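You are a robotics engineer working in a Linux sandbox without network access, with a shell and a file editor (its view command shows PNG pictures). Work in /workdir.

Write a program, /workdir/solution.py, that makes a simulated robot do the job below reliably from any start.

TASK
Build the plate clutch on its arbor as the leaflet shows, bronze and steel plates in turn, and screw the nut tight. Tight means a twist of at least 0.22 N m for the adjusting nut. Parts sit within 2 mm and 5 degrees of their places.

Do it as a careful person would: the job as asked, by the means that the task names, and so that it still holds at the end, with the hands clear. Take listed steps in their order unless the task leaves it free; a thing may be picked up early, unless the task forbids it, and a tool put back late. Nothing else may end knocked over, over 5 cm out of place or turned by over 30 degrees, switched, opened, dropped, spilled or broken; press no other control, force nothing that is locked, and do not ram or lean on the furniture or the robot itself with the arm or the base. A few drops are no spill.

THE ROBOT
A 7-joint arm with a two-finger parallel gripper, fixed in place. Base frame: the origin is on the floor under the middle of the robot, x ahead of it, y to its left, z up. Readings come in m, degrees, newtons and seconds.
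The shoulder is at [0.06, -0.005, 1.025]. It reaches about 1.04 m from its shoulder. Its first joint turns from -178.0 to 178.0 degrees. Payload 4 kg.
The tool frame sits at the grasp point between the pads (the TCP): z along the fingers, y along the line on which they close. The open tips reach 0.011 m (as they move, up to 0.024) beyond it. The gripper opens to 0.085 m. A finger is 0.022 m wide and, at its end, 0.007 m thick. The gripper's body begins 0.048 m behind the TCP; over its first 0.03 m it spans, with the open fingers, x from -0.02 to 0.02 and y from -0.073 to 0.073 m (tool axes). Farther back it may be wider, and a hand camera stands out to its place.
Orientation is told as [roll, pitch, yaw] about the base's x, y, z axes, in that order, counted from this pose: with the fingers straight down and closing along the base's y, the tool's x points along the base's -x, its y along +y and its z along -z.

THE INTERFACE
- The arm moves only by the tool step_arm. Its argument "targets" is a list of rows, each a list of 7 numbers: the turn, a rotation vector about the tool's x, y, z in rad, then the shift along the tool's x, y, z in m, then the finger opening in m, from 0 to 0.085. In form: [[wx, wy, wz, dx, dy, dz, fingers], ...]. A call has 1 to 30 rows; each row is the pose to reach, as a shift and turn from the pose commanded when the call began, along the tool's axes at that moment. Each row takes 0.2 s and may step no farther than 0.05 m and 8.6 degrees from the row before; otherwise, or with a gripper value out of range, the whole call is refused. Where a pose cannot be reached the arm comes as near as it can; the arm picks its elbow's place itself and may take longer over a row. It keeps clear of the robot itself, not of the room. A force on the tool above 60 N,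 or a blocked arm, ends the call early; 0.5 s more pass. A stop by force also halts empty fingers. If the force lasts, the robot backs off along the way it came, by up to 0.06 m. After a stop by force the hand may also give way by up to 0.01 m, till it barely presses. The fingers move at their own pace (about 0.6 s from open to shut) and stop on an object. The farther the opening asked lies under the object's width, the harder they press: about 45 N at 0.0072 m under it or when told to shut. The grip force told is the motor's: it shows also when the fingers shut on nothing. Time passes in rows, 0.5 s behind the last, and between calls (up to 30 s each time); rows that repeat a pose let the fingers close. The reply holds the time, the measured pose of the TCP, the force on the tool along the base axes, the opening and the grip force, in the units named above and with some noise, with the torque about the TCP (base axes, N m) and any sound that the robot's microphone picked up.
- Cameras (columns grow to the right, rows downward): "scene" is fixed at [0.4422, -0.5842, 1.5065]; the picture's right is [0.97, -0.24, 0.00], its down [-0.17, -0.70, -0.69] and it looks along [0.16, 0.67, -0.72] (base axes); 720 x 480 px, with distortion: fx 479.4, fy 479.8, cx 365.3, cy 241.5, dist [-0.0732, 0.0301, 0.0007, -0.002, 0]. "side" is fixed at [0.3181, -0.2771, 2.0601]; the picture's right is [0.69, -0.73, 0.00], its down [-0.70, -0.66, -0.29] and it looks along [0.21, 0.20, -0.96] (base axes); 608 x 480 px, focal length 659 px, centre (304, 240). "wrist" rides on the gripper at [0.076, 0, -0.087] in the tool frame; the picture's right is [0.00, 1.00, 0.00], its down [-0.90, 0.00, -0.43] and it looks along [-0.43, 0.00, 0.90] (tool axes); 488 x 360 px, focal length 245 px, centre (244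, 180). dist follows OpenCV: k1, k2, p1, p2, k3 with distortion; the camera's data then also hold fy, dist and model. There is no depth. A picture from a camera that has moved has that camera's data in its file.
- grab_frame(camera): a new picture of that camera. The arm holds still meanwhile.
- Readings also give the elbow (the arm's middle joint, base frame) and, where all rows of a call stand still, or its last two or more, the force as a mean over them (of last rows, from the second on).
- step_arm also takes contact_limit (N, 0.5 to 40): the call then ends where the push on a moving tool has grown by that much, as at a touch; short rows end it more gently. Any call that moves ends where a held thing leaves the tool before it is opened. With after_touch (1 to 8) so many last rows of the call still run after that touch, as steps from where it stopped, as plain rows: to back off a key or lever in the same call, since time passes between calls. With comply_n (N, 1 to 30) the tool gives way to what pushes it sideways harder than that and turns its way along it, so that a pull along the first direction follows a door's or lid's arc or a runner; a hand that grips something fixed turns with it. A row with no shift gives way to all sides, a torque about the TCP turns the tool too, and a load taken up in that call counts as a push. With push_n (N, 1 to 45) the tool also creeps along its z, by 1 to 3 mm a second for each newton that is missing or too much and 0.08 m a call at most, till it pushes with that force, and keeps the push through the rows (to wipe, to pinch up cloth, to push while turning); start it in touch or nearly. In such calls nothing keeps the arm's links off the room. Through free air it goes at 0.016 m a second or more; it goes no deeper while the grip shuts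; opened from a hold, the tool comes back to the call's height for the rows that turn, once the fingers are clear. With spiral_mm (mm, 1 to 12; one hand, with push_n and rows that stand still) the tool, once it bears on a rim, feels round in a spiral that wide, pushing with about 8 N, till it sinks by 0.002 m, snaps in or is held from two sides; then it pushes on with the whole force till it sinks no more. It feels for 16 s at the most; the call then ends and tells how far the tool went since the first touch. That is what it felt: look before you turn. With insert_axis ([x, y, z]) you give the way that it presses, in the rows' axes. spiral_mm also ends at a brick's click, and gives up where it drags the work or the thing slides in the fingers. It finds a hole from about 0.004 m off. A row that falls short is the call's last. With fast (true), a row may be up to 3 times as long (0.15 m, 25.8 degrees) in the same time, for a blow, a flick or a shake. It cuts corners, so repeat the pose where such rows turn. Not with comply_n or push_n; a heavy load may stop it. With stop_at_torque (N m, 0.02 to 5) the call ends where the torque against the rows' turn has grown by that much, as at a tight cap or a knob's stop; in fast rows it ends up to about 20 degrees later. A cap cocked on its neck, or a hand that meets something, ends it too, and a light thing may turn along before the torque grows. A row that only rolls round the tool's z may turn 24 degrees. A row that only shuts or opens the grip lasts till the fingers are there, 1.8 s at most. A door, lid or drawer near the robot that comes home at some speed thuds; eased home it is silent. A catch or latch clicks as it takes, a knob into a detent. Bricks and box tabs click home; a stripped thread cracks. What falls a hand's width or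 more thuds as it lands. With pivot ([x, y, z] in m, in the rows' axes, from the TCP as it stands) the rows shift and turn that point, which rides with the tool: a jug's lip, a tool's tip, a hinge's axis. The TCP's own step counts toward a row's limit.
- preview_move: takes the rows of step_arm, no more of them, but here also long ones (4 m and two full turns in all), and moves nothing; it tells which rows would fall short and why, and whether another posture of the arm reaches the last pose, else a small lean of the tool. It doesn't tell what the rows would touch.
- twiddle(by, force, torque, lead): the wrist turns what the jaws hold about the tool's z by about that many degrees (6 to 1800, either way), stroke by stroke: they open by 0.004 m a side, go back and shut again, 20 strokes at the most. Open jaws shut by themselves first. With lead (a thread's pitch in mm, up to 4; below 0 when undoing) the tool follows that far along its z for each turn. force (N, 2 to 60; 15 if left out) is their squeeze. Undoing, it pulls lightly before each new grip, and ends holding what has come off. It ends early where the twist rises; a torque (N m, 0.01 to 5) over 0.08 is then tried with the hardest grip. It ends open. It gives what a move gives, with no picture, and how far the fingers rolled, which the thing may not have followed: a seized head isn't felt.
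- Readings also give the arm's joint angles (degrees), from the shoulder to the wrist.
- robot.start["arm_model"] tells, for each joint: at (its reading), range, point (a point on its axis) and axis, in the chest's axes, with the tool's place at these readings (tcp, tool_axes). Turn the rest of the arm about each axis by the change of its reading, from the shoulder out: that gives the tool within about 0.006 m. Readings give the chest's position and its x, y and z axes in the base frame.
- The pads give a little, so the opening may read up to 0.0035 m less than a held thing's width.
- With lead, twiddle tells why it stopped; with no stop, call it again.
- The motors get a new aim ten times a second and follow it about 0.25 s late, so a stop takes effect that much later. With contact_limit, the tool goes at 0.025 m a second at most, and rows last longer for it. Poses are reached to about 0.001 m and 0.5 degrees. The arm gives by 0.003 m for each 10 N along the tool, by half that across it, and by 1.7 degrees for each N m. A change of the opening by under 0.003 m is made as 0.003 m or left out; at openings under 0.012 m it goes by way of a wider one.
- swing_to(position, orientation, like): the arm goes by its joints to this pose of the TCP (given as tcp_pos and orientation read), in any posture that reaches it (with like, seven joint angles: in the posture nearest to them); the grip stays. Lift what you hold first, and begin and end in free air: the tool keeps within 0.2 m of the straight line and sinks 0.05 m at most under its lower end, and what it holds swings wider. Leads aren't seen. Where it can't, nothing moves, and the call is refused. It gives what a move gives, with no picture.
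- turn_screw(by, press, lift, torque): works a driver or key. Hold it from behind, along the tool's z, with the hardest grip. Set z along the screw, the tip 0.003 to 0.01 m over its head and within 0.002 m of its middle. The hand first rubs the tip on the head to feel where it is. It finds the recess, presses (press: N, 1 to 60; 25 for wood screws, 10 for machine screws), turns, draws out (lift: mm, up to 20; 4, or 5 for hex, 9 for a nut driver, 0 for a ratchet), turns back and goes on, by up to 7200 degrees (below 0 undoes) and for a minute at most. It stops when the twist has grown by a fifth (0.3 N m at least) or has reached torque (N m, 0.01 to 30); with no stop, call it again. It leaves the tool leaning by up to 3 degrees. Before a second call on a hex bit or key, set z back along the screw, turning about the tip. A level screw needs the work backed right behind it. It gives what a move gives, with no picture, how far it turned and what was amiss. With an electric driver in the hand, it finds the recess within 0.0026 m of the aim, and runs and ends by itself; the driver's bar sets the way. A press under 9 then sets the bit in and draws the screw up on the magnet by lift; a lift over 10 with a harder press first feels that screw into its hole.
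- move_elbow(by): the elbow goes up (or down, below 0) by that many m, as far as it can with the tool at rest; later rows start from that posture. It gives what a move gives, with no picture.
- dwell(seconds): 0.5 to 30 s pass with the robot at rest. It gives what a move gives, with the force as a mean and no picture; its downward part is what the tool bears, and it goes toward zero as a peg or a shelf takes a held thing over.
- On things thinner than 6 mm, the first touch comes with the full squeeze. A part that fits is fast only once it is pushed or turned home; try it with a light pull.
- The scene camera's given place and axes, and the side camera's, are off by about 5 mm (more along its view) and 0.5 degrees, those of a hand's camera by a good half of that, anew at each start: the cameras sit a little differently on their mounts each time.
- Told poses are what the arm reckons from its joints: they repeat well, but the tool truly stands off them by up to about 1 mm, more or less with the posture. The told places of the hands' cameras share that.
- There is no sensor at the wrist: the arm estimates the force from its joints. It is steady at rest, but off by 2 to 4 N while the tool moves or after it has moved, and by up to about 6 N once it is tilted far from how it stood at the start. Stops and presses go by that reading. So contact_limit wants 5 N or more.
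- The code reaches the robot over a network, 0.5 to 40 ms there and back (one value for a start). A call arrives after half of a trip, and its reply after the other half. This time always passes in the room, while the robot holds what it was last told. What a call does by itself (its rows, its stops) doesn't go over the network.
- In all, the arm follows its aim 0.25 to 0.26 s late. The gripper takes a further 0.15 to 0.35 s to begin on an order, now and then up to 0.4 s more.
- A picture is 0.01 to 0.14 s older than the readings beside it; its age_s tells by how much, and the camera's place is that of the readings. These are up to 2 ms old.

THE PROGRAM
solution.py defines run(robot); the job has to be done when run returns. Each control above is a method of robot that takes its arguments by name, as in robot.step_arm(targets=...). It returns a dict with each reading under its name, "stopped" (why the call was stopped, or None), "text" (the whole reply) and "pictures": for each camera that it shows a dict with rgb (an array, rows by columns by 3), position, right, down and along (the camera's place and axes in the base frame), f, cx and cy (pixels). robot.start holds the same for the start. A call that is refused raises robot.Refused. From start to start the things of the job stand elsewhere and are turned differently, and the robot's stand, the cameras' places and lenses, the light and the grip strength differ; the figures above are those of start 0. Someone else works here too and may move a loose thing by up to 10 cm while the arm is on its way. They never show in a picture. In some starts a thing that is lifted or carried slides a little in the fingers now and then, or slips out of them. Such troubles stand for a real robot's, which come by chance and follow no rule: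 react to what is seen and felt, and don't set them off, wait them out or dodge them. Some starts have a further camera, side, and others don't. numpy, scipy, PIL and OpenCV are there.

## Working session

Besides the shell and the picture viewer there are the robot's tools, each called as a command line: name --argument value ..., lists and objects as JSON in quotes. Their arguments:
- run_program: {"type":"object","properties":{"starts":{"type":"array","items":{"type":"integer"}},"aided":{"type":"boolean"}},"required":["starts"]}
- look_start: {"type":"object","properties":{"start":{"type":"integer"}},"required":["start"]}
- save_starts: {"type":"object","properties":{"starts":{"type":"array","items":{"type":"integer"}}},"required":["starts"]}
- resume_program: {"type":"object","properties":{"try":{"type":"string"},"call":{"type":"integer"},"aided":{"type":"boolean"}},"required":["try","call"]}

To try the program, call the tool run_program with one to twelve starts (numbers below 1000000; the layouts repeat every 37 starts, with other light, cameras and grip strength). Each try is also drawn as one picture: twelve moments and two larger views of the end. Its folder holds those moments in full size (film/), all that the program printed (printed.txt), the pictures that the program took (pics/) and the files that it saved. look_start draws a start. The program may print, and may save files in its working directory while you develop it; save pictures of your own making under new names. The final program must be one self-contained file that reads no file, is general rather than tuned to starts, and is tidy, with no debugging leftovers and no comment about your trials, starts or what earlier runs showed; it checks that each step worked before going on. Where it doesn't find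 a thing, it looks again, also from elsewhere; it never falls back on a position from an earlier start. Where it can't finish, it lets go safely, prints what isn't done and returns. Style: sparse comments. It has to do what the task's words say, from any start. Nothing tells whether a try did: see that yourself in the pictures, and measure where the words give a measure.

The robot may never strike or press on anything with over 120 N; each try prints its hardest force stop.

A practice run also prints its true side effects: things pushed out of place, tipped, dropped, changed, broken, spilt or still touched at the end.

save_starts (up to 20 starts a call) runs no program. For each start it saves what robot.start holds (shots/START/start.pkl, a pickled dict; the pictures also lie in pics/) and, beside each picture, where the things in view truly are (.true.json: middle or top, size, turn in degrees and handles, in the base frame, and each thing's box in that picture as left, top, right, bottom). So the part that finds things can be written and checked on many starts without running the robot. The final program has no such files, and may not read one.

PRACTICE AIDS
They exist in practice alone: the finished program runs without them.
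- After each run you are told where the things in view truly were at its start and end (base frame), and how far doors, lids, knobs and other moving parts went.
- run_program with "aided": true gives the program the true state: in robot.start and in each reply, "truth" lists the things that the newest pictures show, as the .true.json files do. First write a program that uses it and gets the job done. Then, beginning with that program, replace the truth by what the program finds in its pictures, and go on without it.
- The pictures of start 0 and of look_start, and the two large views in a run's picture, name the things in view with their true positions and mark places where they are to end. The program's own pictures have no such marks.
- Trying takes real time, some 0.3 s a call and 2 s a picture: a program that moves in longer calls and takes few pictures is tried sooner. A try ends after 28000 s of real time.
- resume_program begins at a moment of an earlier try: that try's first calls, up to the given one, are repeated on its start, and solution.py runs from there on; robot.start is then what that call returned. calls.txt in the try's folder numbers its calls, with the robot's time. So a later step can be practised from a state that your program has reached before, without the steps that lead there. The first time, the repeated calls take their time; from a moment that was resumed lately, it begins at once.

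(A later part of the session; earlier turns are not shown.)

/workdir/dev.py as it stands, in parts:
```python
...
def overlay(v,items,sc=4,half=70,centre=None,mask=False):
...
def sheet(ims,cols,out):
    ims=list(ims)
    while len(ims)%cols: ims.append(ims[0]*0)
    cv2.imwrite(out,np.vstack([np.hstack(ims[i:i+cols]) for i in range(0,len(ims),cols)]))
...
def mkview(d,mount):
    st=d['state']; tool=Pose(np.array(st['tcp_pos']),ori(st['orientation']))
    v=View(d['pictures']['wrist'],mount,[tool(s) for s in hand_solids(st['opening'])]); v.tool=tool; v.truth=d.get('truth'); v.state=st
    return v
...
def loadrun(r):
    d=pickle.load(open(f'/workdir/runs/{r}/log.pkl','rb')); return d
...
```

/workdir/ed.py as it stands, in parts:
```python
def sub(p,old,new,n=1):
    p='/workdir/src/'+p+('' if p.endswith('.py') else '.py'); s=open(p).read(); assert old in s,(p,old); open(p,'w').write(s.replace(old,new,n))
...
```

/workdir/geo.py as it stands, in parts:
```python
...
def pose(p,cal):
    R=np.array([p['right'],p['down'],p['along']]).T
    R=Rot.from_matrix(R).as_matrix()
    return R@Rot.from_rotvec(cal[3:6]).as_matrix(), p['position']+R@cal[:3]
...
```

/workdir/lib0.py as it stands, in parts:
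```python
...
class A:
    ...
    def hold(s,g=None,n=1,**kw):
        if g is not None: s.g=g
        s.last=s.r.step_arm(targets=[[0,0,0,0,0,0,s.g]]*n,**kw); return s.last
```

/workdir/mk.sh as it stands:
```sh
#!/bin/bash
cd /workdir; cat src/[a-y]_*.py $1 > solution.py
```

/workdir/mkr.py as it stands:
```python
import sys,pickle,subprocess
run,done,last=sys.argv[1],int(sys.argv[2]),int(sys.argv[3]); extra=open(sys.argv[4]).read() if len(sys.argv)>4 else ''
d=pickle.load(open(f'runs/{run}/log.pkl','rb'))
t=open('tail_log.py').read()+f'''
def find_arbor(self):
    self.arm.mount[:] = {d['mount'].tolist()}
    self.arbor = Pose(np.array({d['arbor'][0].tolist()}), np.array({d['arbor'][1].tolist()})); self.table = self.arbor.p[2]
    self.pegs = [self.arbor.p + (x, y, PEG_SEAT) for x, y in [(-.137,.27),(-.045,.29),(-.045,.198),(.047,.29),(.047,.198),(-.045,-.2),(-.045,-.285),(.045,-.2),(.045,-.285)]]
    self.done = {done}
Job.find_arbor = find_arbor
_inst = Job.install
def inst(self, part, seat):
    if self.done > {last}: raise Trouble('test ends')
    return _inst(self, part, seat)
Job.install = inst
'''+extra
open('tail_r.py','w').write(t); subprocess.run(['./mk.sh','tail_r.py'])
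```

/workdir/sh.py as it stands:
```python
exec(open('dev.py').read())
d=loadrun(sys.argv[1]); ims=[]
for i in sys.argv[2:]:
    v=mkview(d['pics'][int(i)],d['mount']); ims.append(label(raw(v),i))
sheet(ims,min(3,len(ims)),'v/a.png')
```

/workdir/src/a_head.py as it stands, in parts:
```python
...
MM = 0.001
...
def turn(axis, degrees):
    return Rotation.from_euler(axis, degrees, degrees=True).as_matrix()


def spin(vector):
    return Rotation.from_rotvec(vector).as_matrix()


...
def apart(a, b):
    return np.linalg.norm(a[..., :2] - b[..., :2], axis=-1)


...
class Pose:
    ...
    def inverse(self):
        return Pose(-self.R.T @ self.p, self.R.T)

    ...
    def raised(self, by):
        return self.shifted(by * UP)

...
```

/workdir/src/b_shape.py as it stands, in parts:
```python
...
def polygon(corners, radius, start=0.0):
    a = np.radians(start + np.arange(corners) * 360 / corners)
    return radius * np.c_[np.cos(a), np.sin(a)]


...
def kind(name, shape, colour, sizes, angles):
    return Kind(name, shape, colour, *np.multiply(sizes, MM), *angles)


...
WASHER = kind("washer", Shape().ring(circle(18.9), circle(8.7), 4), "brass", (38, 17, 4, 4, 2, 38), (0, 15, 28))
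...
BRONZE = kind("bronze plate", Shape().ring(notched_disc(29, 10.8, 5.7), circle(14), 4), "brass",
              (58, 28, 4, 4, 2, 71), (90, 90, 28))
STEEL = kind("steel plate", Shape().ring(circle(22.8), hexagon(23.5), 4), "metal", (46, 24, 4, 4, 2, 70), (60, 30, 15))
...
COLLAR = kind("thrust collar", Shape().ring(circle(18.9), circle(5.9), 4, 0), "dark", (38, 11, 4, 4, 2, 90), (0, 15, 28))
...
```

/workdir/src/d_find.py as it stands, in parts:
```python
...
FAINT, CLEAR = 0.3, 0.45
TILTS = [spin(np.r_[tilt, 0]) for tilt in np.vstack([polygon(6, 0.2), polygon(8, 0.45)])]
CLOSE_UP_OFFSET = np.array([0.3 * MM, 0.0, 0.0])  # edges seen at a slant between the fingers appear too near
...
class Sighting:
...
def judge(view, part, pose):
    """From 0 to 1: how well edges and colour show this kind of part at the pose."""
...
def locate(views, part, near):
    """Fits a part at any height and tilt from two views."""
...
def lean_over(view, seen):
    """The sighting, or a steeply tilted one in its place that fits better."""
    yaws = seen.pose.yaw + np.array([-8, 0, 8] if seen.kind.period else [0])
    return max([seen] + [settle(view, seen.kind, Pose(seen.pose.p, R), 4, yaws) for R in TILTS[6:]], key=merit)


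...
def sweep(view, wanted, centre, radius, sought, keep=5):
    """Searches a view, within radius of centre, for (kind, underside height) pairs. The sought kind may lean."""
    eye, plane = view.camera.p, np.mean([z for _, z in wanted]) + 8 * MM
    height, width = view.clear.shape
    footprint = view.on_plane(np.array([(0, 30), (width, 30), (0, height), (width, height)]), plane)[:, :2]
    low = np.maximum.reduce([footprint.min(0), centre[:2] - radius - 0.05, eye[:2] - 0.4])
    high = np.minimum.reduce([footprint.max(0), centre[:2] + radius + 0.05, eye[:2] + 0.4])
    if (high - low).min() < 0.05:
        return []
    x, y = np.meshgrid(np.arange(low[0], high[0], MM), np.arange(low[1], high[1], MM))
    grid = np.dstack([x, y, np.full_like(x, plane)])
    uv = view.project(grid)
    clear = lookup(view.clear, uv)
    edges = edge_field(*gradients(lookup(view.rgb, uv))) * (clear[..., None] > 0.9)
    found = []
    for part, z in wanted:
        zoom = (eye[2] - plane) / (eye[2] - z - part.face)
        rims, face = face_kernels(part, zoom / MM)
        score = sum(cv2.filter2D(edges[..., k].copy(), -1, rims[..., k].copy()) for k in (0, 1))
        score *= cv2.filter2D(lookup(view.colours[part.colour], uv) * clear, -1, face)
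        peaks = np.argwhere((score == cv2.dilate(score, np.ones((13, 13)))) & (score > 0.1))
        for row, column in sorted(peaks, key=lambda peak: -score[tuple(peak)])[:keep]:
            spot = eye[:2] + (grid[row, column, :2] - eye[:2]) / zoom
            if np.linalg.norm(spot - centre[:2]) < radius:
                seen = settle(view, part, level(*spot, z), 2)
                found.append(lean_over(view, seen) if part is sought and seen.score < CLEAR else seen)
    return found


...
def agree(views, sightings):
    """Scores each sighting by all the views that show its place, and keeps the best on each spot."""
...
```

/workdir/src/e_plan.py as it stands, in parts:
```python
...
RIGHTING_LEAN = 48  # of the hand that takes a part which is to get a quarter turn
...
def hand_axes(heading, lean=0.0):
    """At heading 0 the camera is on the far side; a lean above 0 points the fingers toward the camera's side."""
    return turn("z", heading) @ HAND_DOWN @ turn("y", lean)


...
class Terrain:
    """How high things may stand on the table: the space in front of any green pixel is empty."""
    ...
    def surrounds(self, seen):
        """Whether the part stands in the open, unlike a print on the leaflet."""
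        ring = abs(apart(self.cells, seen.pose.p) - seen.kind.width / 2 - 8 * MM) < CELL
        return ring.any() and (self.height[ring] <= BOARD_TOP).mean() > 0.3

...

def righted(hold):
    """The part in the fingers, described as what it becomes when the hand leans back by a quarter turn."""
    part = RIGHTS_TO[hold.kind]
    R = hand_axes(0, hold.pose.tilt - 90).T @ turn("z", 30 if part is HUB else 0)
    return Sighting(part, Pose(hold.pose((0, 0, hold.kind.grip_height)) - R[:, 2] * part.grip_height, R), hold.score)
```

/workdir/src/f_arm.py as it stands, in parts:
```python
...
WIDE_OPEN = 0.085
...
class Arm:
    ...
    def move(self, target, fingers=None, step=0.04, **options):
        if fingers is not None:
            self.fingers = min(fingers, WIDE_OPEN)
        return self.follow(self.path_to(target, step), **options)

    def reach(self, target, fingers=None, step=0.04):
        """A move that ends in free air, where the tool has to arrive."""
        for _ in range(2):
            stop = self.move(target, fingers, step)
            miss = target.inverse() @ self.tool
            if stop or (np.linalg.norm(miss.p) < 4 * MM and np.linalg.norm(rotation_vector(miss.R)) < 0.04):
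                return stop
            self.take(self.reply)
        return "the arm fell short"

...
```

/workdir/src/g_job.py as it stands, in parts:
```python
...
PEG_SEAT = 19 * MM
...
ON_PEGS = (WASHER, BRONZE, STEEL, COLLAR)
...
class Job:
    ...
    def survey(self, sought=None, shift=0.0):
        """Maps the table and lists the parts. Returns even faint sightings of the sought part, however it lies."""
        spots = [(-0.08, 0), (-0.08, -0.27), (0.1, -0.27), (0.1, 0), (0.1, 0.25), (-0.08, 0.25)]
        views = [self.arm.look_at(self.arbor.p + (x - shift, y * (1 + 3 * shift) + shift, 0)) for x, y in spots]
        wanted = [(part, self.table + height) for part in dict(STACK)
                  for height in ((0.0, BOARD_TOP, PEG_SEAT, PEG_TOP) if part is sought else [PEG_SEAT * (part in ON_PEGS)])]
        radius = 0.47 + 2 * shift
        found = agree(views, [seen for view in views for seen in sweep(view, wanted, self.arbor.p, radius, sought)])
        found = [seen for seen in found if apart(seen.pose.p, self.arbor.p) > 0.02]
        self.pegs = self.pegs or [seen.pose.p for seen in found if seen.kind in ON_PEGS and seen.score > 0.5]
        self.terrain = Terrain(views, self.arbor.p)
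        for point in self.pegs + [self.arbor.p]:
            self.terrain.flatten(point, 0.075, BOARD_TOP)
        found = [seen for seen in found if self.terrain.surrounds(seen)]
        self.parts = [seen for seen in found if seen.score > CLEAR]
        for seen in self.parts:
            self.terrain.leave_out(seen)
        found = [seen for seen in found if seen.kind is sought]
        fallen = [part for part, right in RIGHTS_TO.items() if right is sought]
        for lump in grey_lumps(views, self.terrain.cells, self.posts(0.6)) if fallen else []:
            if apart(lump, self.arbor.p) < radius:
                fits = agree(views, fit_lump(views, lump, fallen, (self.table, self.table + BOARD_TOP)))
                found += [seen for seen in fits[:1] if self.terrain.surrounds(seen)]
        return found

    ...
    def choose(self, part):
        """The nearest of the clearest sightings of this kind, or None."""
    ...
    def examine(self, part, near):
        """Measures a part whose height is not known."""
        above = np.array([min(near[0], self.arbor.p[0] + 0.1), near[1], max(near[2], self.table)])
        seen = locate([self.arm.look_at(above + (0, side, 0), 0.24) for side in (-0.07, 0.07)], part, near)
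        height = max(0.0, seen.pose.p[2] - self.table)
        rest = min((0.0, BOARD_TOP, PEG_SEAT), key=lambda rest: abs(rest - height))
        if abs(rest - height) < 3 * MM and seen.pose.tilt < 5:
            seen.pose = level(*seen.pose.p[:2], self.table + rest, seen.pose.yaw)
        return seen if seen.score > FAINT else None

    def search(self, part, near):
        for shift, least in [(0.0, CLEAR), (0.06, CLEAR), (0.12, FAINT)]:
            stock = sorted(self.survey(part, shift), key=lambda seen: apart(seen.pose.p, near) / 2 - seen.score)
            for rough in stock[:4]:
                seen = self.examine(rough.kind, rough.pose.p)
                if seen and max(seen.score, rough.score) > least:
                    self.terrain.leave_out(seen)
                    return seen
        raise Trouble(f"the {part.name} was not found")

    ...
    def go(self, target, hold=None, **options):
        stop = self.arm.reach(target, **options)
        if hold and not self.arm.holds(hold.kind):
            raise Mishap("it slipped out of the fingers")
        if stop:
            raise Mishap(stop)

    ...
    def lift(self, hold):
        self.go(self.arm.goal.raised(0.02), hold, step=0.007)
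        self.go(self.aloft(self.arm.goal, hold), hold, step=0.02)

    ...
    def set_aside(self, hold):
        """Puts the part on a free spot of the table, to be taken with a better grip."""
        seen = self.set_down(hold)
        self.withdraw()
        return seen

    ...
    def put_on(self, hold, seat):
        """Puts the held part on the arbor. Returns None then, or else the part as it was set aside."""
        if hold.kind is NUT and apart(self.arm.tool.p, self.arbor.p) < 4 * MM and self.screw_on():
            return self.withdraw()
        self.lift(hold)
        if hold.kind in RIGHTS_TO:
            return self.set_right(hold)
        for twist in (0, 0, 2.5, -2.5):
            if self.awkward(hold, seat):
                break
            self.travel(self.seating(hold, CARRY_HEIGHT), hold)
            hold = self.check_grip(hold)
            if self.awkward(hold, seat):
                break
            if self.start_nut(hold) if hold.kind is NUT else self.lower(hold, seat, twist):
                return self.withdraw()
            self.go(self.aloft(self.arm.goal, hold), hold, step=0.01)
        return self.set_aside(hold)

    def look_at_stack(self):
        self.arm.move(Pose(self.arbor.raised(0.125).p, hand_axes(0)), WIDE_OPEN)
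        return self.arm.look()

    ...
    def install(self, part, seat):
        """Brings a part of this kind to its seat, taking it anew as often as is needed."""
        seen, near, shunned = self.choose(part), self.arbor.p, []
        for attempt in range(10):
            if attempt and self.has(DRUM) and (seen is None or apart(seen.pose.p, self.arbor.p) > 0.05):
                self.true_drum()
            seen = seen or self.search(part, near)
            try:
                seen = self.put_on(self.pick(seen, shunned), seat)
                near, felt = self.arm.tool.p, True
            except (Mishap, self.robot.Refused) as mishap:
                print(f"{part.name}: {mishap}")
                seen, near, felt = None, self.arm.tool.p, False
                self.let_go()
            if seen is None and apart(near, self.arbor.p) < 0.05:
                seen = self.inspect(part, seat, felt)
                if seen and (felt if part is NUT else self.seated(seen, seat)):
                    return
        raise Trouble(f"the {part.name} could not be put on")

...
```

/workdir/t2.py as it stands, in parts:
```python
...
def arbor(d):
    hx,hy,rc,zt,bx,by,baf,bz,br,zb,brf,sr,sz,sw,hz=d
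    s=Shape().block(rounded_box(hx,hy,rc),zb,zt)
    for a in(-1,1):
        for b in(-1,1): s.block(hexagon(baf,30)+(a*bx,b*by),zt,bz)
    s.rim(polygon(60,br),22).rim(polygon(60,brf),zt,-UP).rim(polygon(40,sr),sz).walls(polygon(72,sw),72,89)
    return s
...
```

View /workdir/v/a.png

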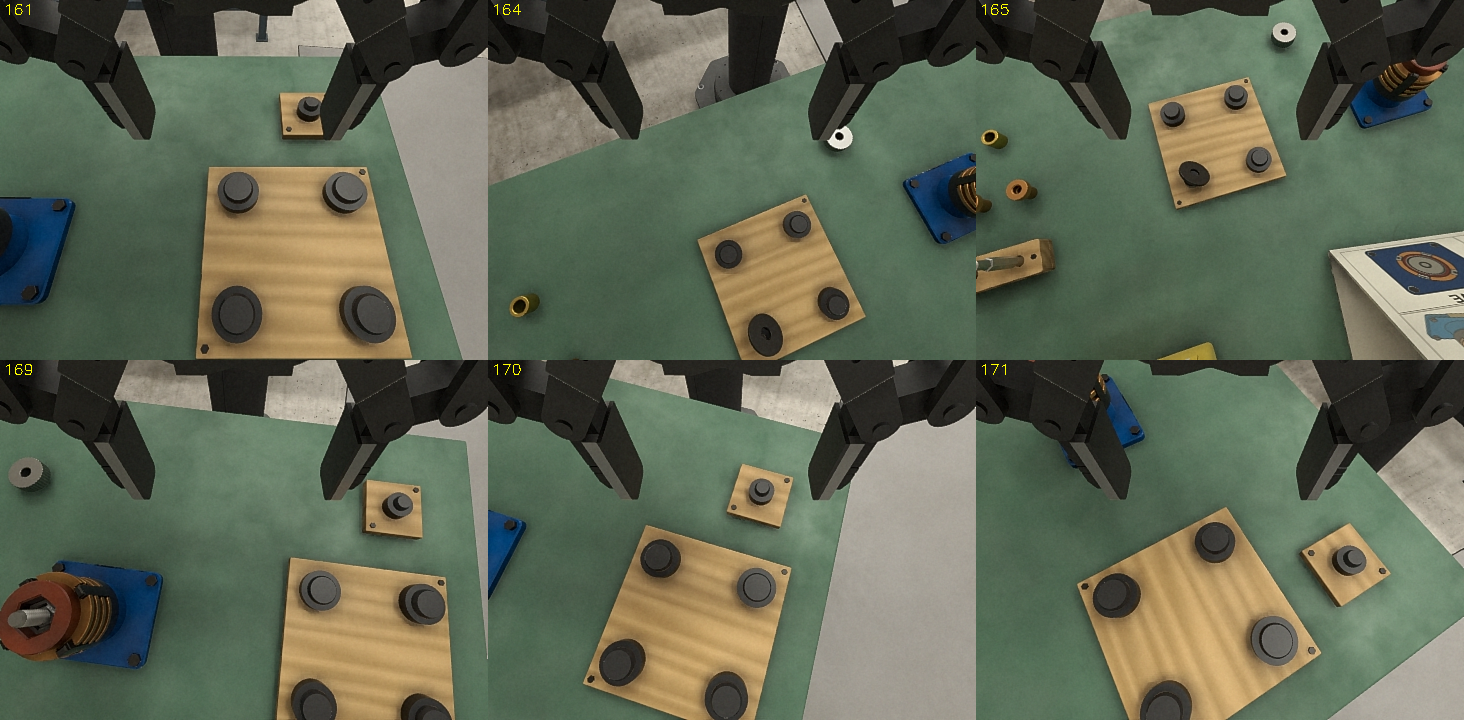

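```bash
cd /workdir && cat > t28.py <<'E'
exec(open('dev.py').read())
d=loadrun('051_start76'); last=None
for i,p in enumerate(d['pics']):
    for t in p['truth'] or []:
        if t['name']=='thrust collar':
            s=(tuple(np.round(t['centre'],3)),t.get('tilt'))
            if s!=last: print(i,p['state']['clock'],s); last=s
d=loadrun('051_start78')
print([t for t in d['pics'][13]['truth'] if 'washer' in t['name']])
E
python3 t28.py; grep -n "" runs/051_start76/log.txt | awk -F't' '1' | sed -n '60,125p' | cut -c1-170; python3 sh.py 051_start78 13 16 17 18 19 20
```

```text
0 9.4 ((np.float64(0.67), np.float64(-0.325), np.float64(0.761)), 0)
139 821.6 ((np.float64(0.666), np.float64(-0.32), np.float64(0.763)), 41)
[{'name': 'clutch washer', 'centre': [0.584, 0.14, 0.757], 'size': [0.038, 0.038, 0.004], 'yaw': -94.0, 'tilt': 57, 'foot_top_z': [0.736, 0.777]}]
60:    sink False [-0.2, -0.7, -0.9] [-0.0, -0.1, -0.0]
61:  lower True h 46.0 seat 46 t470 p[624.8, -40.2, 802.9] h-0 l0 F[-0.5, 0.4, 3.5] o58.1
62:  inspect #74 (0.62, [0.5, -0.1, 0.0], -0.3, 'err [-1.3, -0.5, -0.8] yaw -0.3 tilt 0.0/0')
63:INSTALL steel plate
64:steel plate #75 score 0.93 grip 34.4 t488 p[578.9, -325.1, 777.2] h-9 l0 F[0.5, 1.6, 2.8] o45.1 J [-26, 56, 13, 67, -13, 58, 32]
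65:  EXAMINE #78 steel plate None
66:  inspect #78 None
67:  TRUE_DRUM #79 [-90.0] t503 p[624.5, -40.5, 864.9] h-0 l0 F[0.3, 1.5, 1.2] o84.7
68:survey 86 0.7392000000000001 [624.3, -40.4, 739.2] -0.1 [('ste', 0.9), ('adj', 0.87), ('thr', 0.85), ('ste', 0.83), ('pre', 0.75), ('bro', 0.6), ('thr', 0.48), ('thr',
69:  EXAMINE #87 steel plate (np.float64(0.9), [606.4, -144.2, 739.2], 'err [-0.6, -0.2, -0.8] yaw -0.0 tilt 0.0/0')
70:steel plate #88 score 0.94 grip 34.6 t543 p[607.1, -144.2, 761.4] h-3 l0 F[1.6, 1.8, 5.5] o45.1 J [-7, 53, 15, 80, -16, 49, 24]
71:    stop: stopped in row 5: the held thing left the tool; the commanded pose is  t546 p[607.0, -144.4, 853.2] h-3 l0 F[0.6, 1.2, 0.3] o2.2
72:  TRUE_DRUM #89 [-90.0] t550 p[623.4, -40.2, 864.2] h0 l0 F[0.1, -0.1, 2.0] o85.1
73:survey 96 0.7392000000000001 [624.3, -40.4, 739.2] -0.1 [('ste', 0.89), ('adj', 0.87), ('thr', 0.86), ('ste', 0.83), ('pre', 0.75), ('bro', 0.61), ('thr', 0.48), ('thr
74:  EXAMINE #97 steel plate (np.float64(0.9), [607.1, -144.6, 739.2], 'err [-0.9, 0.4, -0.8] yaw 0.1 tilt 0.0/0')
75:steel plate #98 score 0.94 grip 35.2 t587 p[607.7, -146.1, 761.4] h-3 l0 F[1.0, 1.3, 5.8] o45.1 J [-5, 53, 18, 80, -19, 50, 26]
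76:  grip #99 score 0.87  moved [-0.1, 0.3, 0.0] [-0.0, 0.0, -0.2] err [-0.0, -0.5, -0.6] yaw 0.1 tilt 0.1/0
77:    sink False [0.2, 0.2, 0.4] [-0.0, 0.2, -0.0]
78:  lower True h 50.3 seat 50 t600 p[624.7, -39.9, 811.7] h-0 l0 F[-0.4, 2.4, 9.5] o45.1
79:  inspect #100 (0.61, [-0.2, 0.3, 0.0], -0.9, 'err [-0.9, -0.1, -0.8] yaw -0.9 tilt 0.0/0')
80:INSTALL bronze plate
81:  EXAMINE #102 bronze plate (np.float64(0.78), [540.0, 192.8, 749.2], 'err [-1.0, -0.2, 0.2] yaw -0.2 tilt 0.0/180')
82:bronze plate #103 score 0.84 grip 34.7 t624 p[544.0, 188.2, 770.2] h-54 l12 F[2.4, 0.7, 8.3] o58.1 J [50, 51, 36, 95, -24, 41, -61]
83:  TRUE_DRUM #104 [-90.0] t635 p[624.7, -40.8, 863.5] h-0 l0 F[2.1, 2.5, 2.3] o84.7
84:survey 111 0.7392000000000001 [624.3, -40.4, 739.2] -0.1 [('adj', 0.87), ('thr', 0.85), ('pre', 0.75), ('bro', 0.69), ('bro', 0.67), ('ste', 0.62), ('thr', 0.5), ('thr
85:  EXAMINE #112 bronze plate (np.float64(0.87), [532.6, 164.5, 744.4], 'err [-0.7, -0.5, -0.6] yaw 0.6 tilt 11.0/169')
86:    stop: stopped in row 3: the force on the tool changed by as much as was aske t673 p[529.7, 166.0, 768.6] h45 l7 F[-0.9, 1.1, 1.9] o74.0
87:  MISHAP in pick the fingers met something on the way down t673 p[529.7, 166.0, 768.6] h45 l7 F[-0.9, 1.1, 1.9] o74.0
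88:  TRUE_DRUM #114 [-90.0] t676 p[624.2, -41.4, 863.4] h-0 l0 F[1.5, 3.2, 3.1] o84.7
89:survey 121 0.7392000000000001 [624.3, -40.4, 739.2] -0.1 [('adj', 0.87), ('thr', 0.85), ('pre', 0.75), ('bro', 0.69), ('bro', 0.67), ('ste', 0.62), ('thr', 0.5), ('thr
90:  EXAMINE #122 bronze plate (np.float64(0.86), [532.8, 164.6, 744.7], 'err [-0.6, -0.4, -0.3] yaw 0.6 tilt 11.2/169')
91:bronze plate #123 score 0.88 grip 34.8 t719 p[530.9, 163.0, 763.8] h-46 l8 F[3.0, 1.3, 4.5] o58.1 J [31, 44, 22, 105, -38, 32, -29]
92:  grip #124 score 0.83  moved [-0.9, 0.5, 0.1] [-0.1, 0.2, 0.1] err [0.0, -0.6, -0.2] yaw -0.2 tilt 0.2/179
93:    sink False [0.0, -0.0, -0.4] [-0.1, -0.1, 0.1]
94:  lower True h 54.6 seat 54 t731 p[627.5, -40.1, 812.8] h-1 l7 F[-0.2, 2.1, 6.6] o58.1
95:  inspect #125 (0.71, [-0.3, -0.2, 0.0], 0.6, 'err [-1.0, -0.6, -0.8] yaw -0.4 tilt 0.0/180')
96:INSTALL steel plate
97:  EXAMINE #127 steel plate (np.float64(0.78), [631.5, -271.4, 749.2], 'err [-0.5, 0.6, 0.2] yaw -0.0 tilt 0.0/180')
98:  MISHAP in pick the fingers missed it t756 p[640.3, -274.5, 778.2] h-14 l13 F[1.6, 0.4, 16.0] o0.0
99:  TRUE_DRUM #129 [-90.0] t762 p[623.1, -40.3, 863.0] h-0 l0 F[0.8, 0.8, 1.1] o85.1
100:survey 136 0.7392000000000001 [624.3, -40.4, 739.2] -0.1 [('adj', 0.87), ('thr', 0.87), ('ste', 0.82), ('pre', 0.74), ('thr', 0.51), ('thr', 0.47), ('bro', 0.46)]
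101:  EXAMINE #137 steel plate (np.float64(0.8), [630.9, -282.7, 745.3], 'err [-0.1, 0.3, -3.7] yaw -0.4 tilt 0.0/180')
102:steel plate #138 score 0.74 grip 34.7 t804 p[629.3, -284.2, 773.0] h47 l27 F[-3.8, 5.1, 16.6] o45.1 J [-41, 60, -3, 68, -30, 55, 104]
103:    down steel plate t817 p[707.8, 61.7, 763.9] h-0 l28 F[0.4, 3.4, 8.1] o45.1
104:  ASIDE [708.3, 61.6, 739.2]
105:  TRUE_DRUM #139 [-90.0] t822 p[624.2, -40.0, 864.0] h-0 l0 F[2.0, 0.4, 1.7] o85.1
106:steel plate #140 score 0.94 grip 34.3 t837 p[709.7, 62.5, 761.6] h-0 l0 F[-0.2, 2.3, 5.9] o45.1 J [17, 65, 30, 56, -30, 66, 10]
107:  grip #141 score 0.86  moved [0.7, 0.7, -0.0] [0.0, -0.0, -0.1] err [-0.7, -0.2, -1.0] yaw -0.3 tilt 0.2/180
108:    sink False [-0.3, -0.5, 0.0] [-0.3, -0.2, 0.3]
109:  lower True h 57.9 seat 58 t849 p[624.3, -39.6, 819.5] h0 l0 F[-0.5, 2.6, 7.2] o45.1
110:  inspect #142 (0.77, [-0.1, -0.0, 0.0], 0.4, 'err [-0.8, -0.4, -0.8] yaw 0.4 tilt 0.0/180')
111:INSTALL bronze plate
112:  EXAMINE #144 bronze plate (np.float64(0.65), [577.0, 243.2, 760.0], 'err [-0.2, 0.4, -1.2] yaw -1.5 tilt 23.7/24')
113:bronze plate #145 score 0.63 grip 35.0 t872 p[574.5, 241.9, 778.4] h87 l7 F[0.7, 2.0, 2.8] o58.1 J [33, 48, 11, 86, -8, 40, 66]
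114:  TRUE_DRUM #146 [-90.0] t883 p[624.3, -40.0, 863.9] h-0 l0 F[1.2, 2.5, 1.2] o85.1
115:survey 153 0.7392000000000001 [624.3, -40.4, 739.2] -0.1 [('adj', 0.87), ('pre', 0.74), ('bro', 0.72), ('thr', 0.49), ('thr', 0.49), ('thr', 0.47)]
116:  EXAMINE #154 bronze plate (np.float64(0.68), [587.0, 203.9, 749.2], 'err [0.0, -0.1, 0.2] yaw -0.3 tilt 0.0/0')
117:bronze plate #155 score 0.77 grip 34.9 t924 p[588.9, 198.5, 770.2] h-67 l12 F[0.1, 0.1, 4.2] o58.1 J [54, 62, 54, 81, -41, 58, -64]
118:  grip #156 score 0.72  moved [0.4, 0.7, 0.1] [0.0, 0.1, 0.3] err [0.1, 0.2, 0.1] yaw -0.1 tilt 0.5/0
119:    sink False [-0.5, -0.5, 0.1] [0.3, 0.2, -0.2]
120:  lower True h 63.1 seat 62 t938 p[629.4, -40.2, 823.3] h0 l12 F[2.0, 0.2, 7.2] o58.1
121:  inspect #157 (0.86, [-0.9, 0.1, 0.0], -0.1, 'err [-0.6, -0.4, -0.8] yaw -0.1 tilt 0.0/0')
122:INSTALL pressure plate
123:pressure plate #158 score 0.72 grip 34.8 t959 p[555.3, -377.7, 763.1] h101 l3 F[0.9, 0.9, 2.6] o45.5 J [-36, 60, 7, 62, -9, 61, 144]
124:  grip #159 score 0.51  moved [0.1, -0.1, -0.0] [-0.0, -0.0, 0.4] err [-0.5, -0.3, -0.6] yaw -1.0 tilt 0.5/0
125:    sink False [-0.5, 0.4, 0.3] [0.1, 0.1, 0.2]
```

View /workdir/v/a.png

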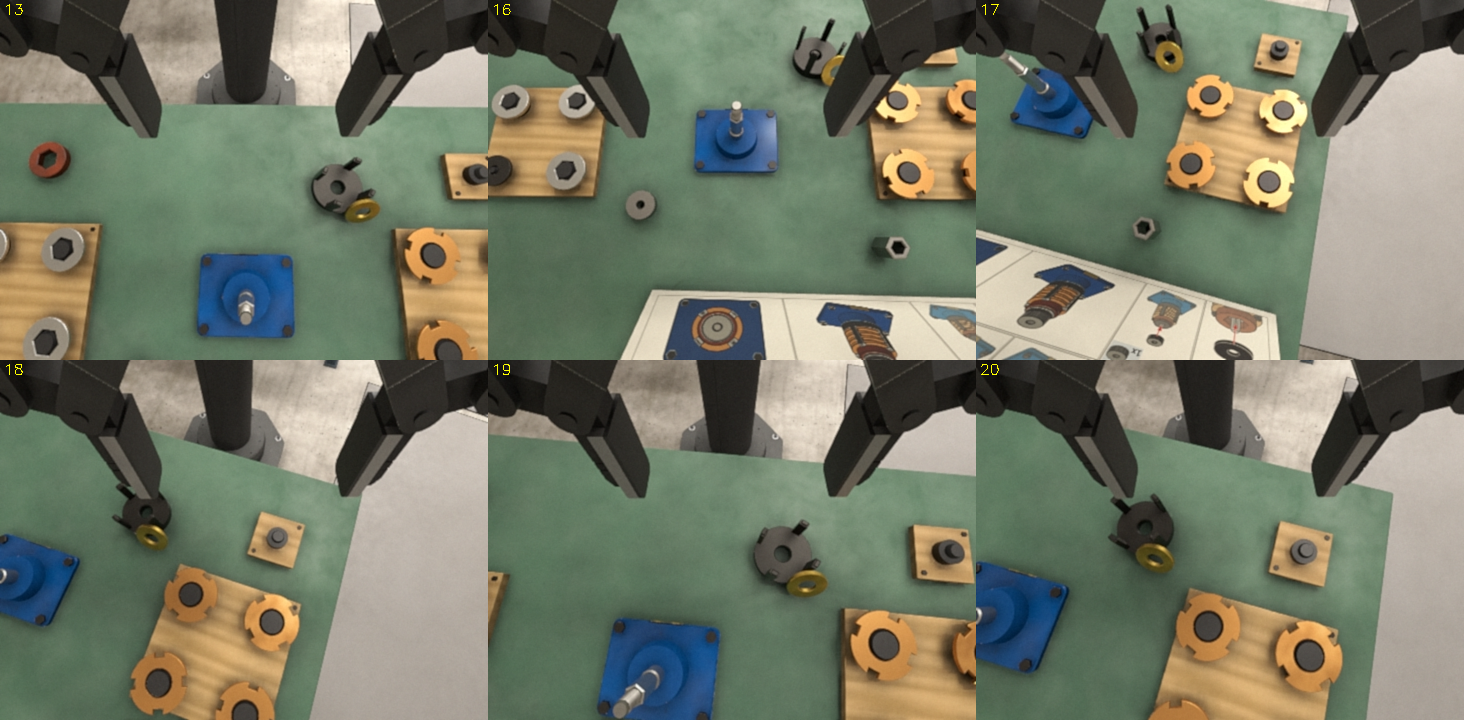

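```bash
cd /workdir && cat t27.py; cat ed.py; grep -n "pegs" src/*.py mkr.py
```

```text
exec(open('dev.py').read())
import time
ims=[]
CASES=[('047_start65',NUT,12,(.74,-.04,.74),162),('047_start68',HUB,2,(.607,-.319,.75),23),('047_start69',HUB,2,(.708,-.082,.74),20),('047_start73',DRUM,1,(.554,-.021,.74),19),('044_start54',HUB,2,(.838,-.208,.74),23),('047_start63',BRONZE,9,(.682,.141,.74),94)]
for r,part,done,near,i0 in CASES:
    d=loadrun(r); near=np.array(near); A=d['arbor'][0]
    j=Job.__new__(Job); j.table=A[2]; j.arbor=Pose(*d['arbor']); j.pegs=[]; j.done=0
    class AA: pass
    j.arm=AA()
    for i,k,dn in [(6,None,0),(i0,part,done)]:
        V=[mkview(p,d['mount']) for p in d['pics'][i:i+6]]; it=iter(V); j.arm.look_at=lambda p:next(it); j.done=dn
        t=time.time(); F=j.survey(k)
    print(r,'%.0fs'%(time.time()-t),[(s.kind.name,np.round((s.pose.p-near)*1000).astype(int).tolist(),round(s.pose.yaw),round(float(s.score),2)) for s in F])
    for s in F[-1:]:
        for v in sorted(V,key=lambda v:-judge(v,s.kind,s.pose))[:2]: ims.append(overlay(v,[(s.kind.shape,s.pose)],3,43))
sheet(ims,6,'v/a.png')
def sub(p,old,new,n=1):
    p='/workdir/src/'+p+('' if p.endswith('.py') else '.py'); s=open(p).read(); assert old in s,(p,old); open(p,'w').write(s.replace(old,new,n))
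def between(p,a,b,new):
    p='/workdir/src/'+p+('' if p.endswith('.py') else '.py'); s=open(p).read(); i=s.index(a); j=s.index(b,i+1) if b else len(s); open(p,'w').write(s[:i]+new+s[j:])
src/g_job.py:29:        self.parts, self.pegs = [], []
src/g_job.py:71:        self.pegs = self.pegs or [seen.pose.p for seen in found if seen.kind in ON_PEGS and seen.score > 0.5]
src/g_job.py:73:        for point in self.pegs + [self.arbor.p]:
src/g_job.py:88:        return any(np.linalg.norm(peg - seen.pose.p) < 5 * MM for peg in self.pegs)
src/g_job.py:128:        posts += [(*peg[:2], 11 * MM, self.table + PEG_TOP) for peg in self.pegs]
mkr.py:8:    self.pegs = [self.arbor.p + (x, y, PEG_SEAT) for x, y in [(-.137,.27),(-.045,.29),(-.045,.198),(.047,.29),(.047,.198),(-.045,-.2),(-.045,-.285),(.045,-.2),(.045,-.285)]]
```

```bash
cd /workdir && cat > e.py <<'E'
exec(open('ed.py').read())
sub('g_job','''        found = agree(views, [seen for view in views for seen in sweep(view, wanted, self.arbor.p, radius, sought)])
        found = [seen for seen in found if apart(seen.pose.p, self.arbor.p) > 0.02]
        self.pegs = self.pegs or [seen.pose.p for seen in found if seen.kind in ON_PEGS and seen.score > 0.5]
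        self.terrain = Terrain(views, self.arbor.p)
        for point in self.pegs + [self.arbor.p]:
''','''        found = [seen for view in views for seen in sweep(view, wanted, self.arbor.p, radius, sought)]
        found = agree(views, [seen for seen in found if not self.bare_peg(seen)])
        found = [seen for seen in found if apart(seen.pose.p, self.arbor.p) > 0.02]
        self.pegs = self.pegs or [seen for seen in found if seen.kind in ON_PEGS and seen.score > 0.5]
        self.terrain = Terrain(views, self.arbor.p)
        for point in [peg.pose.p for peg in self.pegs] + [self.arbor.p]:
''')
sub('g_job','''                found += [seen for seen in fits[:1] if self.terrain.surrounds(seen)]''','''                found += [seen for seen in fits[:1] if self.terrain.surrounds(seen) and not self.bare_peg(seen)]''')
sub('g_job','''        return any(np.linalg.norm(peg - seen.pose.p) < 5 * MM for peg in self.pegs)
''','''        return any(np.linalg.norm(peg.pose.p - seen.pose.p) < 5 * MM for peg in self.pegs)

    def bare_peg(self, seen):
        """Whether a small grey sighting is only the shoulder of another part's peg."""
        return (seen.kind.colour in ("dark", "metal") and seen.kind.width < 0.04
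                and any(peg.kind is not seen.kind and apart(peg.pose.p, seen.pose.p) < 12 * MM for peg in self.pegs))
''')
sub('g_job','return seen if seen.score > FAINT else None\n\n    def search','return seen if seen.score > FAINT and not self.bare_peg(seen) else None\n\n    def search')
sub('g_job','posts += [(*peg[:2], 11 * MM,','posts += [(*peg.pose.p[:2], 11 * MM,')
sub('d_find','''TILTS = [spin(np.r_[tilt, 0]) for tilt in np.vstack([polygon(6, 0.2), polygon(8, 0.45)])]''',
'''TILTS = [spin(np.r_[tilt, 0]) for count, angle in [(6, 0.2), (8, 0.45), (10, 0.72), (12, 1.0)]
         for tilt in polygon(count, angle)]''')
E
python3 e.py
python3 - <<'E'
s=open('/workdir/mkr.py').read()
s=s.replace("self.pegs = [self.arbor.p + (x, y, PEG_SEAT) for x, y in [(-.137,.27),(-.045,.29),(-.045,.198),(.047,.29),(.047,.198),(-.045,-.2),(-.045,-.285),(.045,-.2),(.045,-.285)]]",
"self.pegs = [Sighting(k, Pose(self.arbor.p + (x, y, PEG_SEAT)), 1) for k, (x, y) in zip([WASHER]+[BRONZE]*4+[STEEL]*3+[COLLAR], [(-.137,.27),(-.045,.29),(-.045,.198),(.047,.29),(.047,.198),(-.045,-.2),(-.045,-.285),(.045,-.2),(.045,-.285)])]")
open('/workdir/mkr.py','w').write(s)
E
cat > t29.py <<'E'
exec(open('dev.py').read())
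import time
ims=[]
CASES=[('051_start76',COLLAR,11,(.666,-.32,.763),163),('051_start76',COLLAR,11,(.666,-.32,.763),173),('051_start78',WASHER,0,(.584,.14,.757),13),('051_start78',WASHER,0,(.584,.14,.757),21),('047_start63',BRONZE,9,(.682,.141,.74),94)]
for r,part,done,near,i0 in CASES:
    d=loadrun(r); near=np.array(near); A=d['arbor'][0]
    j=Job.__new__(Job); j.table=A[2]; j.arbor=Pose(*d['arbor']); j.pegs=[]; j.done=0
    class AA: pass
    j.arm=AA()
    for i,k,dn in [(6,None,0),(i0,part,done)]:
        V=[mkview(p,d['mount']) for p in d['pics'][i:i+6]]; it=iter(V); j.arm.look_at=lambda p:next(it); j.done=dn
        t=time.time(); F=j.survey(k)
    print(r,'%.0fs'%(time.time()-t),[(s.kind.name,np.round((s.pose.p-near)*1000).astype(int).tolist(),round(s.pose.tilt),round(float(s.score),2)) for s in F])
    for s in F[:1]:
        for v in sorted(V,key=lambda v:-judge(v,s.kind,s.pose))[:2]: ims.append(overlay(v,[(s.kind.shape,s.pose)],3,43))
d=loadrun('051_start78')
for i in (19,27,29,37):
    V=[mkview(p,d['mount']) for p in d['pics'][i:i+2]]; t=time.time()
    s=locate(V,WASHER,np.array([.584,.14,.75])); print(i,'%.1fs'%(time.time()-t),np.round(s.pose((0,0,.002))*1000,1),s.pose.tilt,s.score)
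    if i==19: ims+=[overlay(v,[(s.kind.shape,s.pose)],3,43) for v in V]
sheet(ims,6,'v/a.png')
E
python3 t29.py
```

```text
051_start76 11s [('thrust collar', [2, -1, -5], 41, 0.74), ('thrust collar', [-96, 587, -24], 0, 0.41), ('thrust collar', [2, 587, -24], 0, 0.37)]
051_start76 10s [('thrust collar', [2, -1, -5], 41, 0.74), ('thrust collar', [12, 488, -24], 0, 0.44), ('thrust collar', [-96, 588, -24], 0, 0.37), ('thrust collar', [2, 588, -24], 0, 0.31), ('thrust collar', [-80, 559, 1], 0, 0.31)]
051_start78 11s [('washer', [5, 3, 8], 57, 0.45)]
051_start78 11s [('washer', [1, 0, 2], 26, 0.4), ('washer', [-41, 141, 8], 0, 0.31)]
047_start63 17s [('bronze plate', [2, -2, 24], 26, 0.52), ('bronze plate', [-196, 90, -1], 0, 0.32), ('bronze plate', [-15, 113, 9], 0, 0.3)]
19 0.6s [588.4 140.1 758.4] 0.0 0.01002489468115654
27 0.6s [588.4 140.7 759.7] 0.0 0.01411727919007634
29 0.6s [584.9 140.7 757.2] 0.0 0.02995550268207176
37 0.6s [591.4 136.2 752.1] 0.0 0.028459676896122884
```

View /workdir/v/a.png

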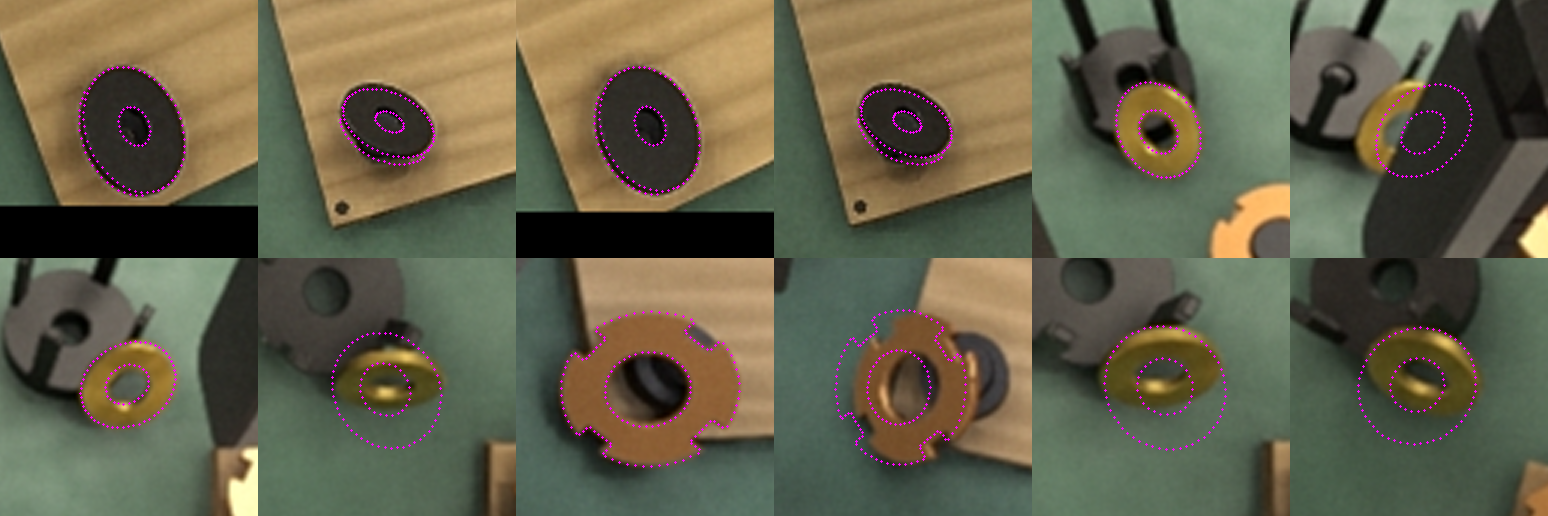

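```bash
cd /workdir && sed -i 's/(red + blue < -0.1) \& (light > 0.8 \* table_light)/(red + blue < -0.1) \& (light > 0.5 * table_light)/' src/c_view.py && sed -i 's/apart(peg.pose.p, seen.pose.p) < 12 \* MM/apart(peg.pose.p, seen.pose.p) < 18 * MM/' src/g_job.py && python3 t29.py
```

```text
051_start76 11s [('thrust collar', [2, -1, -5], 41, 0.74), ('thrust collar', [-96, 587, -24], 0, 0.41)]
051_start76 10s [('thrust collar', [2, -1, -5], 41, 0.74), ('thrust collar', [-96, 588, -24], 0, 0.37), ('thrust collar', [2, 588, -24], 0, 0.31)]
051_start78 11s [('washer', [0, 1, 2], 57, 0.63), ('washer', [-32, 109, -7], 41, 0.47)]
051_start78 10s [('washer', [1, 0, 2], 26, 0.44), ('washer', [-41, 141, 8], 0, 0.32)]
047_start63 17s [('bronze plate', [2, -2, 24], 26, 0.52), ('bronze plate', [-196, 90, -1], 0, 0.32), ('bronze plate', [-100, -376, 9], 26, 0.3), ('bronze plate', [-15, 113, 9], 0, 0.3)]
19 0.5s [583.6 139.3 755.1] 57.92296904929673 0.5958244229246143
27 0.5s [583.4 139.9 756.2] 57.919963460400844 0.5695122295860379
29 0.6s [584.4 140.1 756. ] 57.841738778307025 0.4924387313875944
37 0.5s [584.2 140.1 756.3] 57.8997012821439 0.49686262273173576
```

View /workdir/v/a.png

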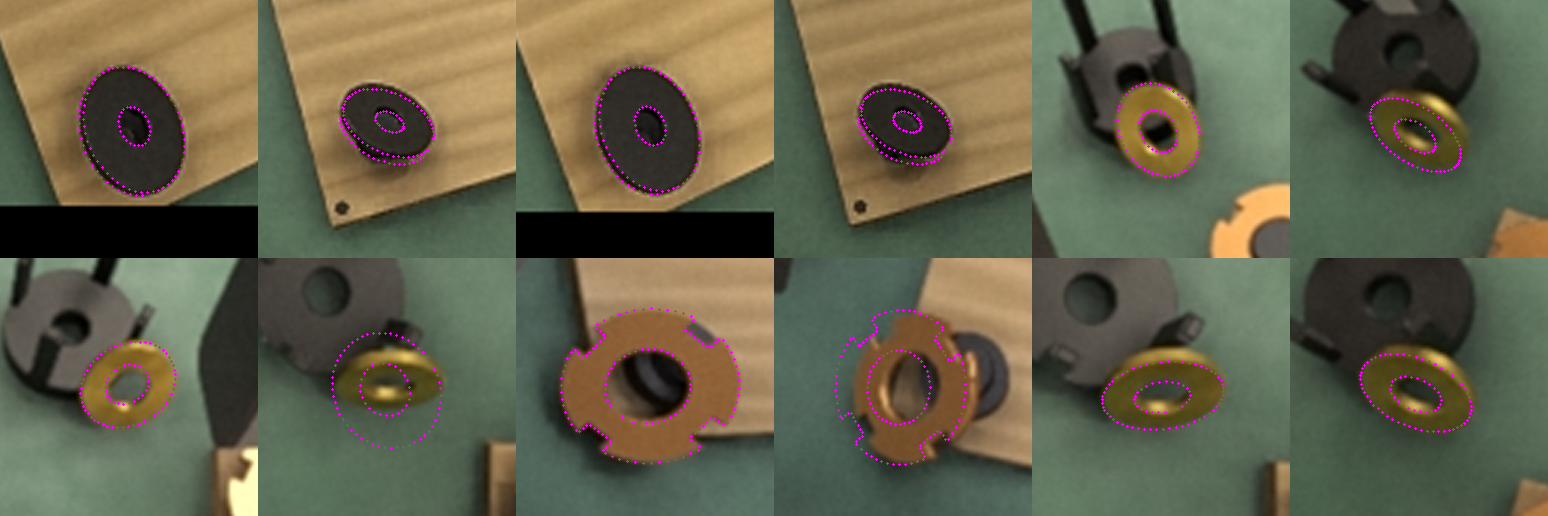

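```bash
cd /workdir && cat > e.py <<'E'
exec(open('ed.py').read())
sub('f_arm','''    def reach(self, target, fingers=None, step=0.04):
        """A move that ends in free air, where the tool has to arrive."""
        for _ in range(2):
            stop = self.move(target, fingers, step)''','''    def reach(self, target, fingers=None, **options):
        """A move that ends in free air, where the tool has to arrive."""
        for _ in range(2):
            stop = self.move(target, fingers, **options)''')
sub('g_job','self.go(self.arm.goal.raised(0.02), hold, step=0.007)','self.go(self.arm.goal.raised(0.02), hold, step=4 * MM, contact_limit=25)')
sub('g_job','self.arm.move(Pose(self.arbor.raised(0.125).p, hand_axes(0)), WIDE_OPEN)','self.arm.reach(Pose(self.arbor.raised(0.125).p, hand_axes(0)), WIDE_OPEN)')
sub('g_job','''hold, step=0.01)
        return self.set_aside(hold)''','''hold, step=0.01)
        return self.set_aside(swung_flat(hold))''')
sub('e_plan','''def righted(hold):''','''def swung_flat(hold):
    """A part that sits steeply in the fingers, as it will sit once the table has swung it round between the pads."""
    lean = np.degrees(np.arctan2(hold.pose.R[0, 2], -hold.pose.R[2, 2]))
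    pinch = Pose(hold.pose((0, 0, hold.kind.grip_height)))
    swing = Pose(pinch.p, turn("y", lean - np.clip(lean, -25, RIGHTING_LEAN)))
    return Sighting(hold.kind, swing @ pinch.inverse() @ hold.pose, hold.score)


def righted(hold):''')
sub('g_job','''    def search(self, part, near):
        for shift, least in [(0.0, CLEAR), (0.06, CLEAR), (0.12, FAINT)]:
            stock = sorted(self.survey(part, shift), key=lambda seen: apart(seen.pose.p, near) / 2 - seen.score)
            for rough in stock[:4]:''','''    def search(self, part, near, misses):
        """Looks all over the table, and prefers what is clear, near, and not where a pick has failed."""
        def doubt(seen):
            failures = sum(apart(seen.pose.p, miss) < 0.025 for miss in misses)
            return apart(seen.pose.p, near) / 2 + failures / 10 - seen.score

        for shift, least in [(0.0, CLEAR), (0.06, CLEAR), (0.12, FAINT)]:
            for rough in sorted(self.survey(part, shift), key=doubt)[:4]:''')
sub('g_job','seen, near, shunned = self.choose(part), self.arbor.p, []','seen, near, shunned, misses = self.choose(part), self.arbor.p, [], []')
sub('g_job','self.search(part, near)','self.search(part, near, misses)')
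sub('g_job','''                print(f"{part.name}: {mishap}")
''','''                print(f"{part.name}: {mishap}")
                misses.append(seen.pose.p)
''')
E
python3 e.py; sed -i "s/def(j, o, p, n)/&/" tail_log.py; python3 t27.py; tail -3 runs/051_start78/calls.txt; grep -n "grab_frame" runs/051_start78/calls.txt | sed -n '12,16p'; awk '$2>985 && $2<1000' runs/051_start76/calls.txt | head -30;  awk '$2>965 && $2<985' runs/051_start76/calls.txt | head -30
```

```text
047_start65 13s [('adjusting nut', [-294, 288, 0], 0, 0.42), ('nut on edge', [-1, 1, 0], -59, 0.48)]
047_start68 18s [('hub', [-214, 436, -10], 51, 0.39), ('hub', [-208, 454, 0], 14, 0.35), ('hub', [-213, 492, -10], 49, 0.35), ('hub', [10, -9, 9], 54, 0.35), ('hub', [-201, 354, 15], 28, 0.31), ('toppled hub', [4, 5, -10], 136, 0.51)]
047_start69 18s [('hub', [-352, 15, 24], 16, 0.36), ('toppled hub', [1, 2, -1], 12, 0.66)]
047_start73 45s [('drum on edge', [16, 2, -1], 2, 0.55)]
044_start54 17s [('hub', [-391, 358, 10], 54, 0.37), ('toppled hub', [0, 1, 0], 96, 0.42)]
047_start63 18s [('bronze plate', [2, -2, 24], 0, 0.52), ('bronze plate', [-196, 90, -1], 0, 0.32), ('bronze plate', [-100, -376, 9], -3, 0.3), ('bronze plate', [-15, 113, 9], 49, 0.3)]
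100 141.7 s step_arm
101 141.7 s grab_frame
102 143.7 s step_arm
31:31 43.6 s grab_frame
33:33 49.1 s grab_frame
51:51 69.8 s grab_frame
53:53 71.8 s grab_frame
55:55 73.3 s grab_frame
756 988.8 s step_arm
757 989.5 s step_arm
758 990.3 s step_arm
759 991.0 s step_arm
760 992.1 s step_arm
761 992.9 s step_arm
762 993.6 s step_arm
763 994.3 s step_arm
764 996.1 s step_arm
765 997.2 s step_arm
766 998.7 s step_arm
767 999.4 s step_arm
740 968.0 s step_arm
741 969.4 s step_arm
742 970.6 s step_arm
743 971.8 s step_arm
744 972.7 s step_arm
745 973.4 s step_arm
746 974.2 s step_arm
747 974.9 s step_arm
748 976.0 s step_arm
749 977.6 s step_arm
750 978.5 s step_arm
751 981.4 s step_arm
752 981.4 s grab_frame
753 983.2 s step_arm
754 983.2 s grab_frame
755 984.5 s step_arm
```

```bash
cd /workdir && cat > e.py <<'E'
exec(open('ed.py').read())
sub('d_find','''                found.append(lean_over(view, seen) if part is sought and seen.score < CLEAR else seen)''','''                doubtful = part is sought and part.height < part.width / 2 and seen.score < CLEAR
                found.append(lean_over(view, seen) if doubtful else seen)''')
E
python3 e.py; python3 mkr.py 051_start76 11 11
```

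```text
(no output)
```

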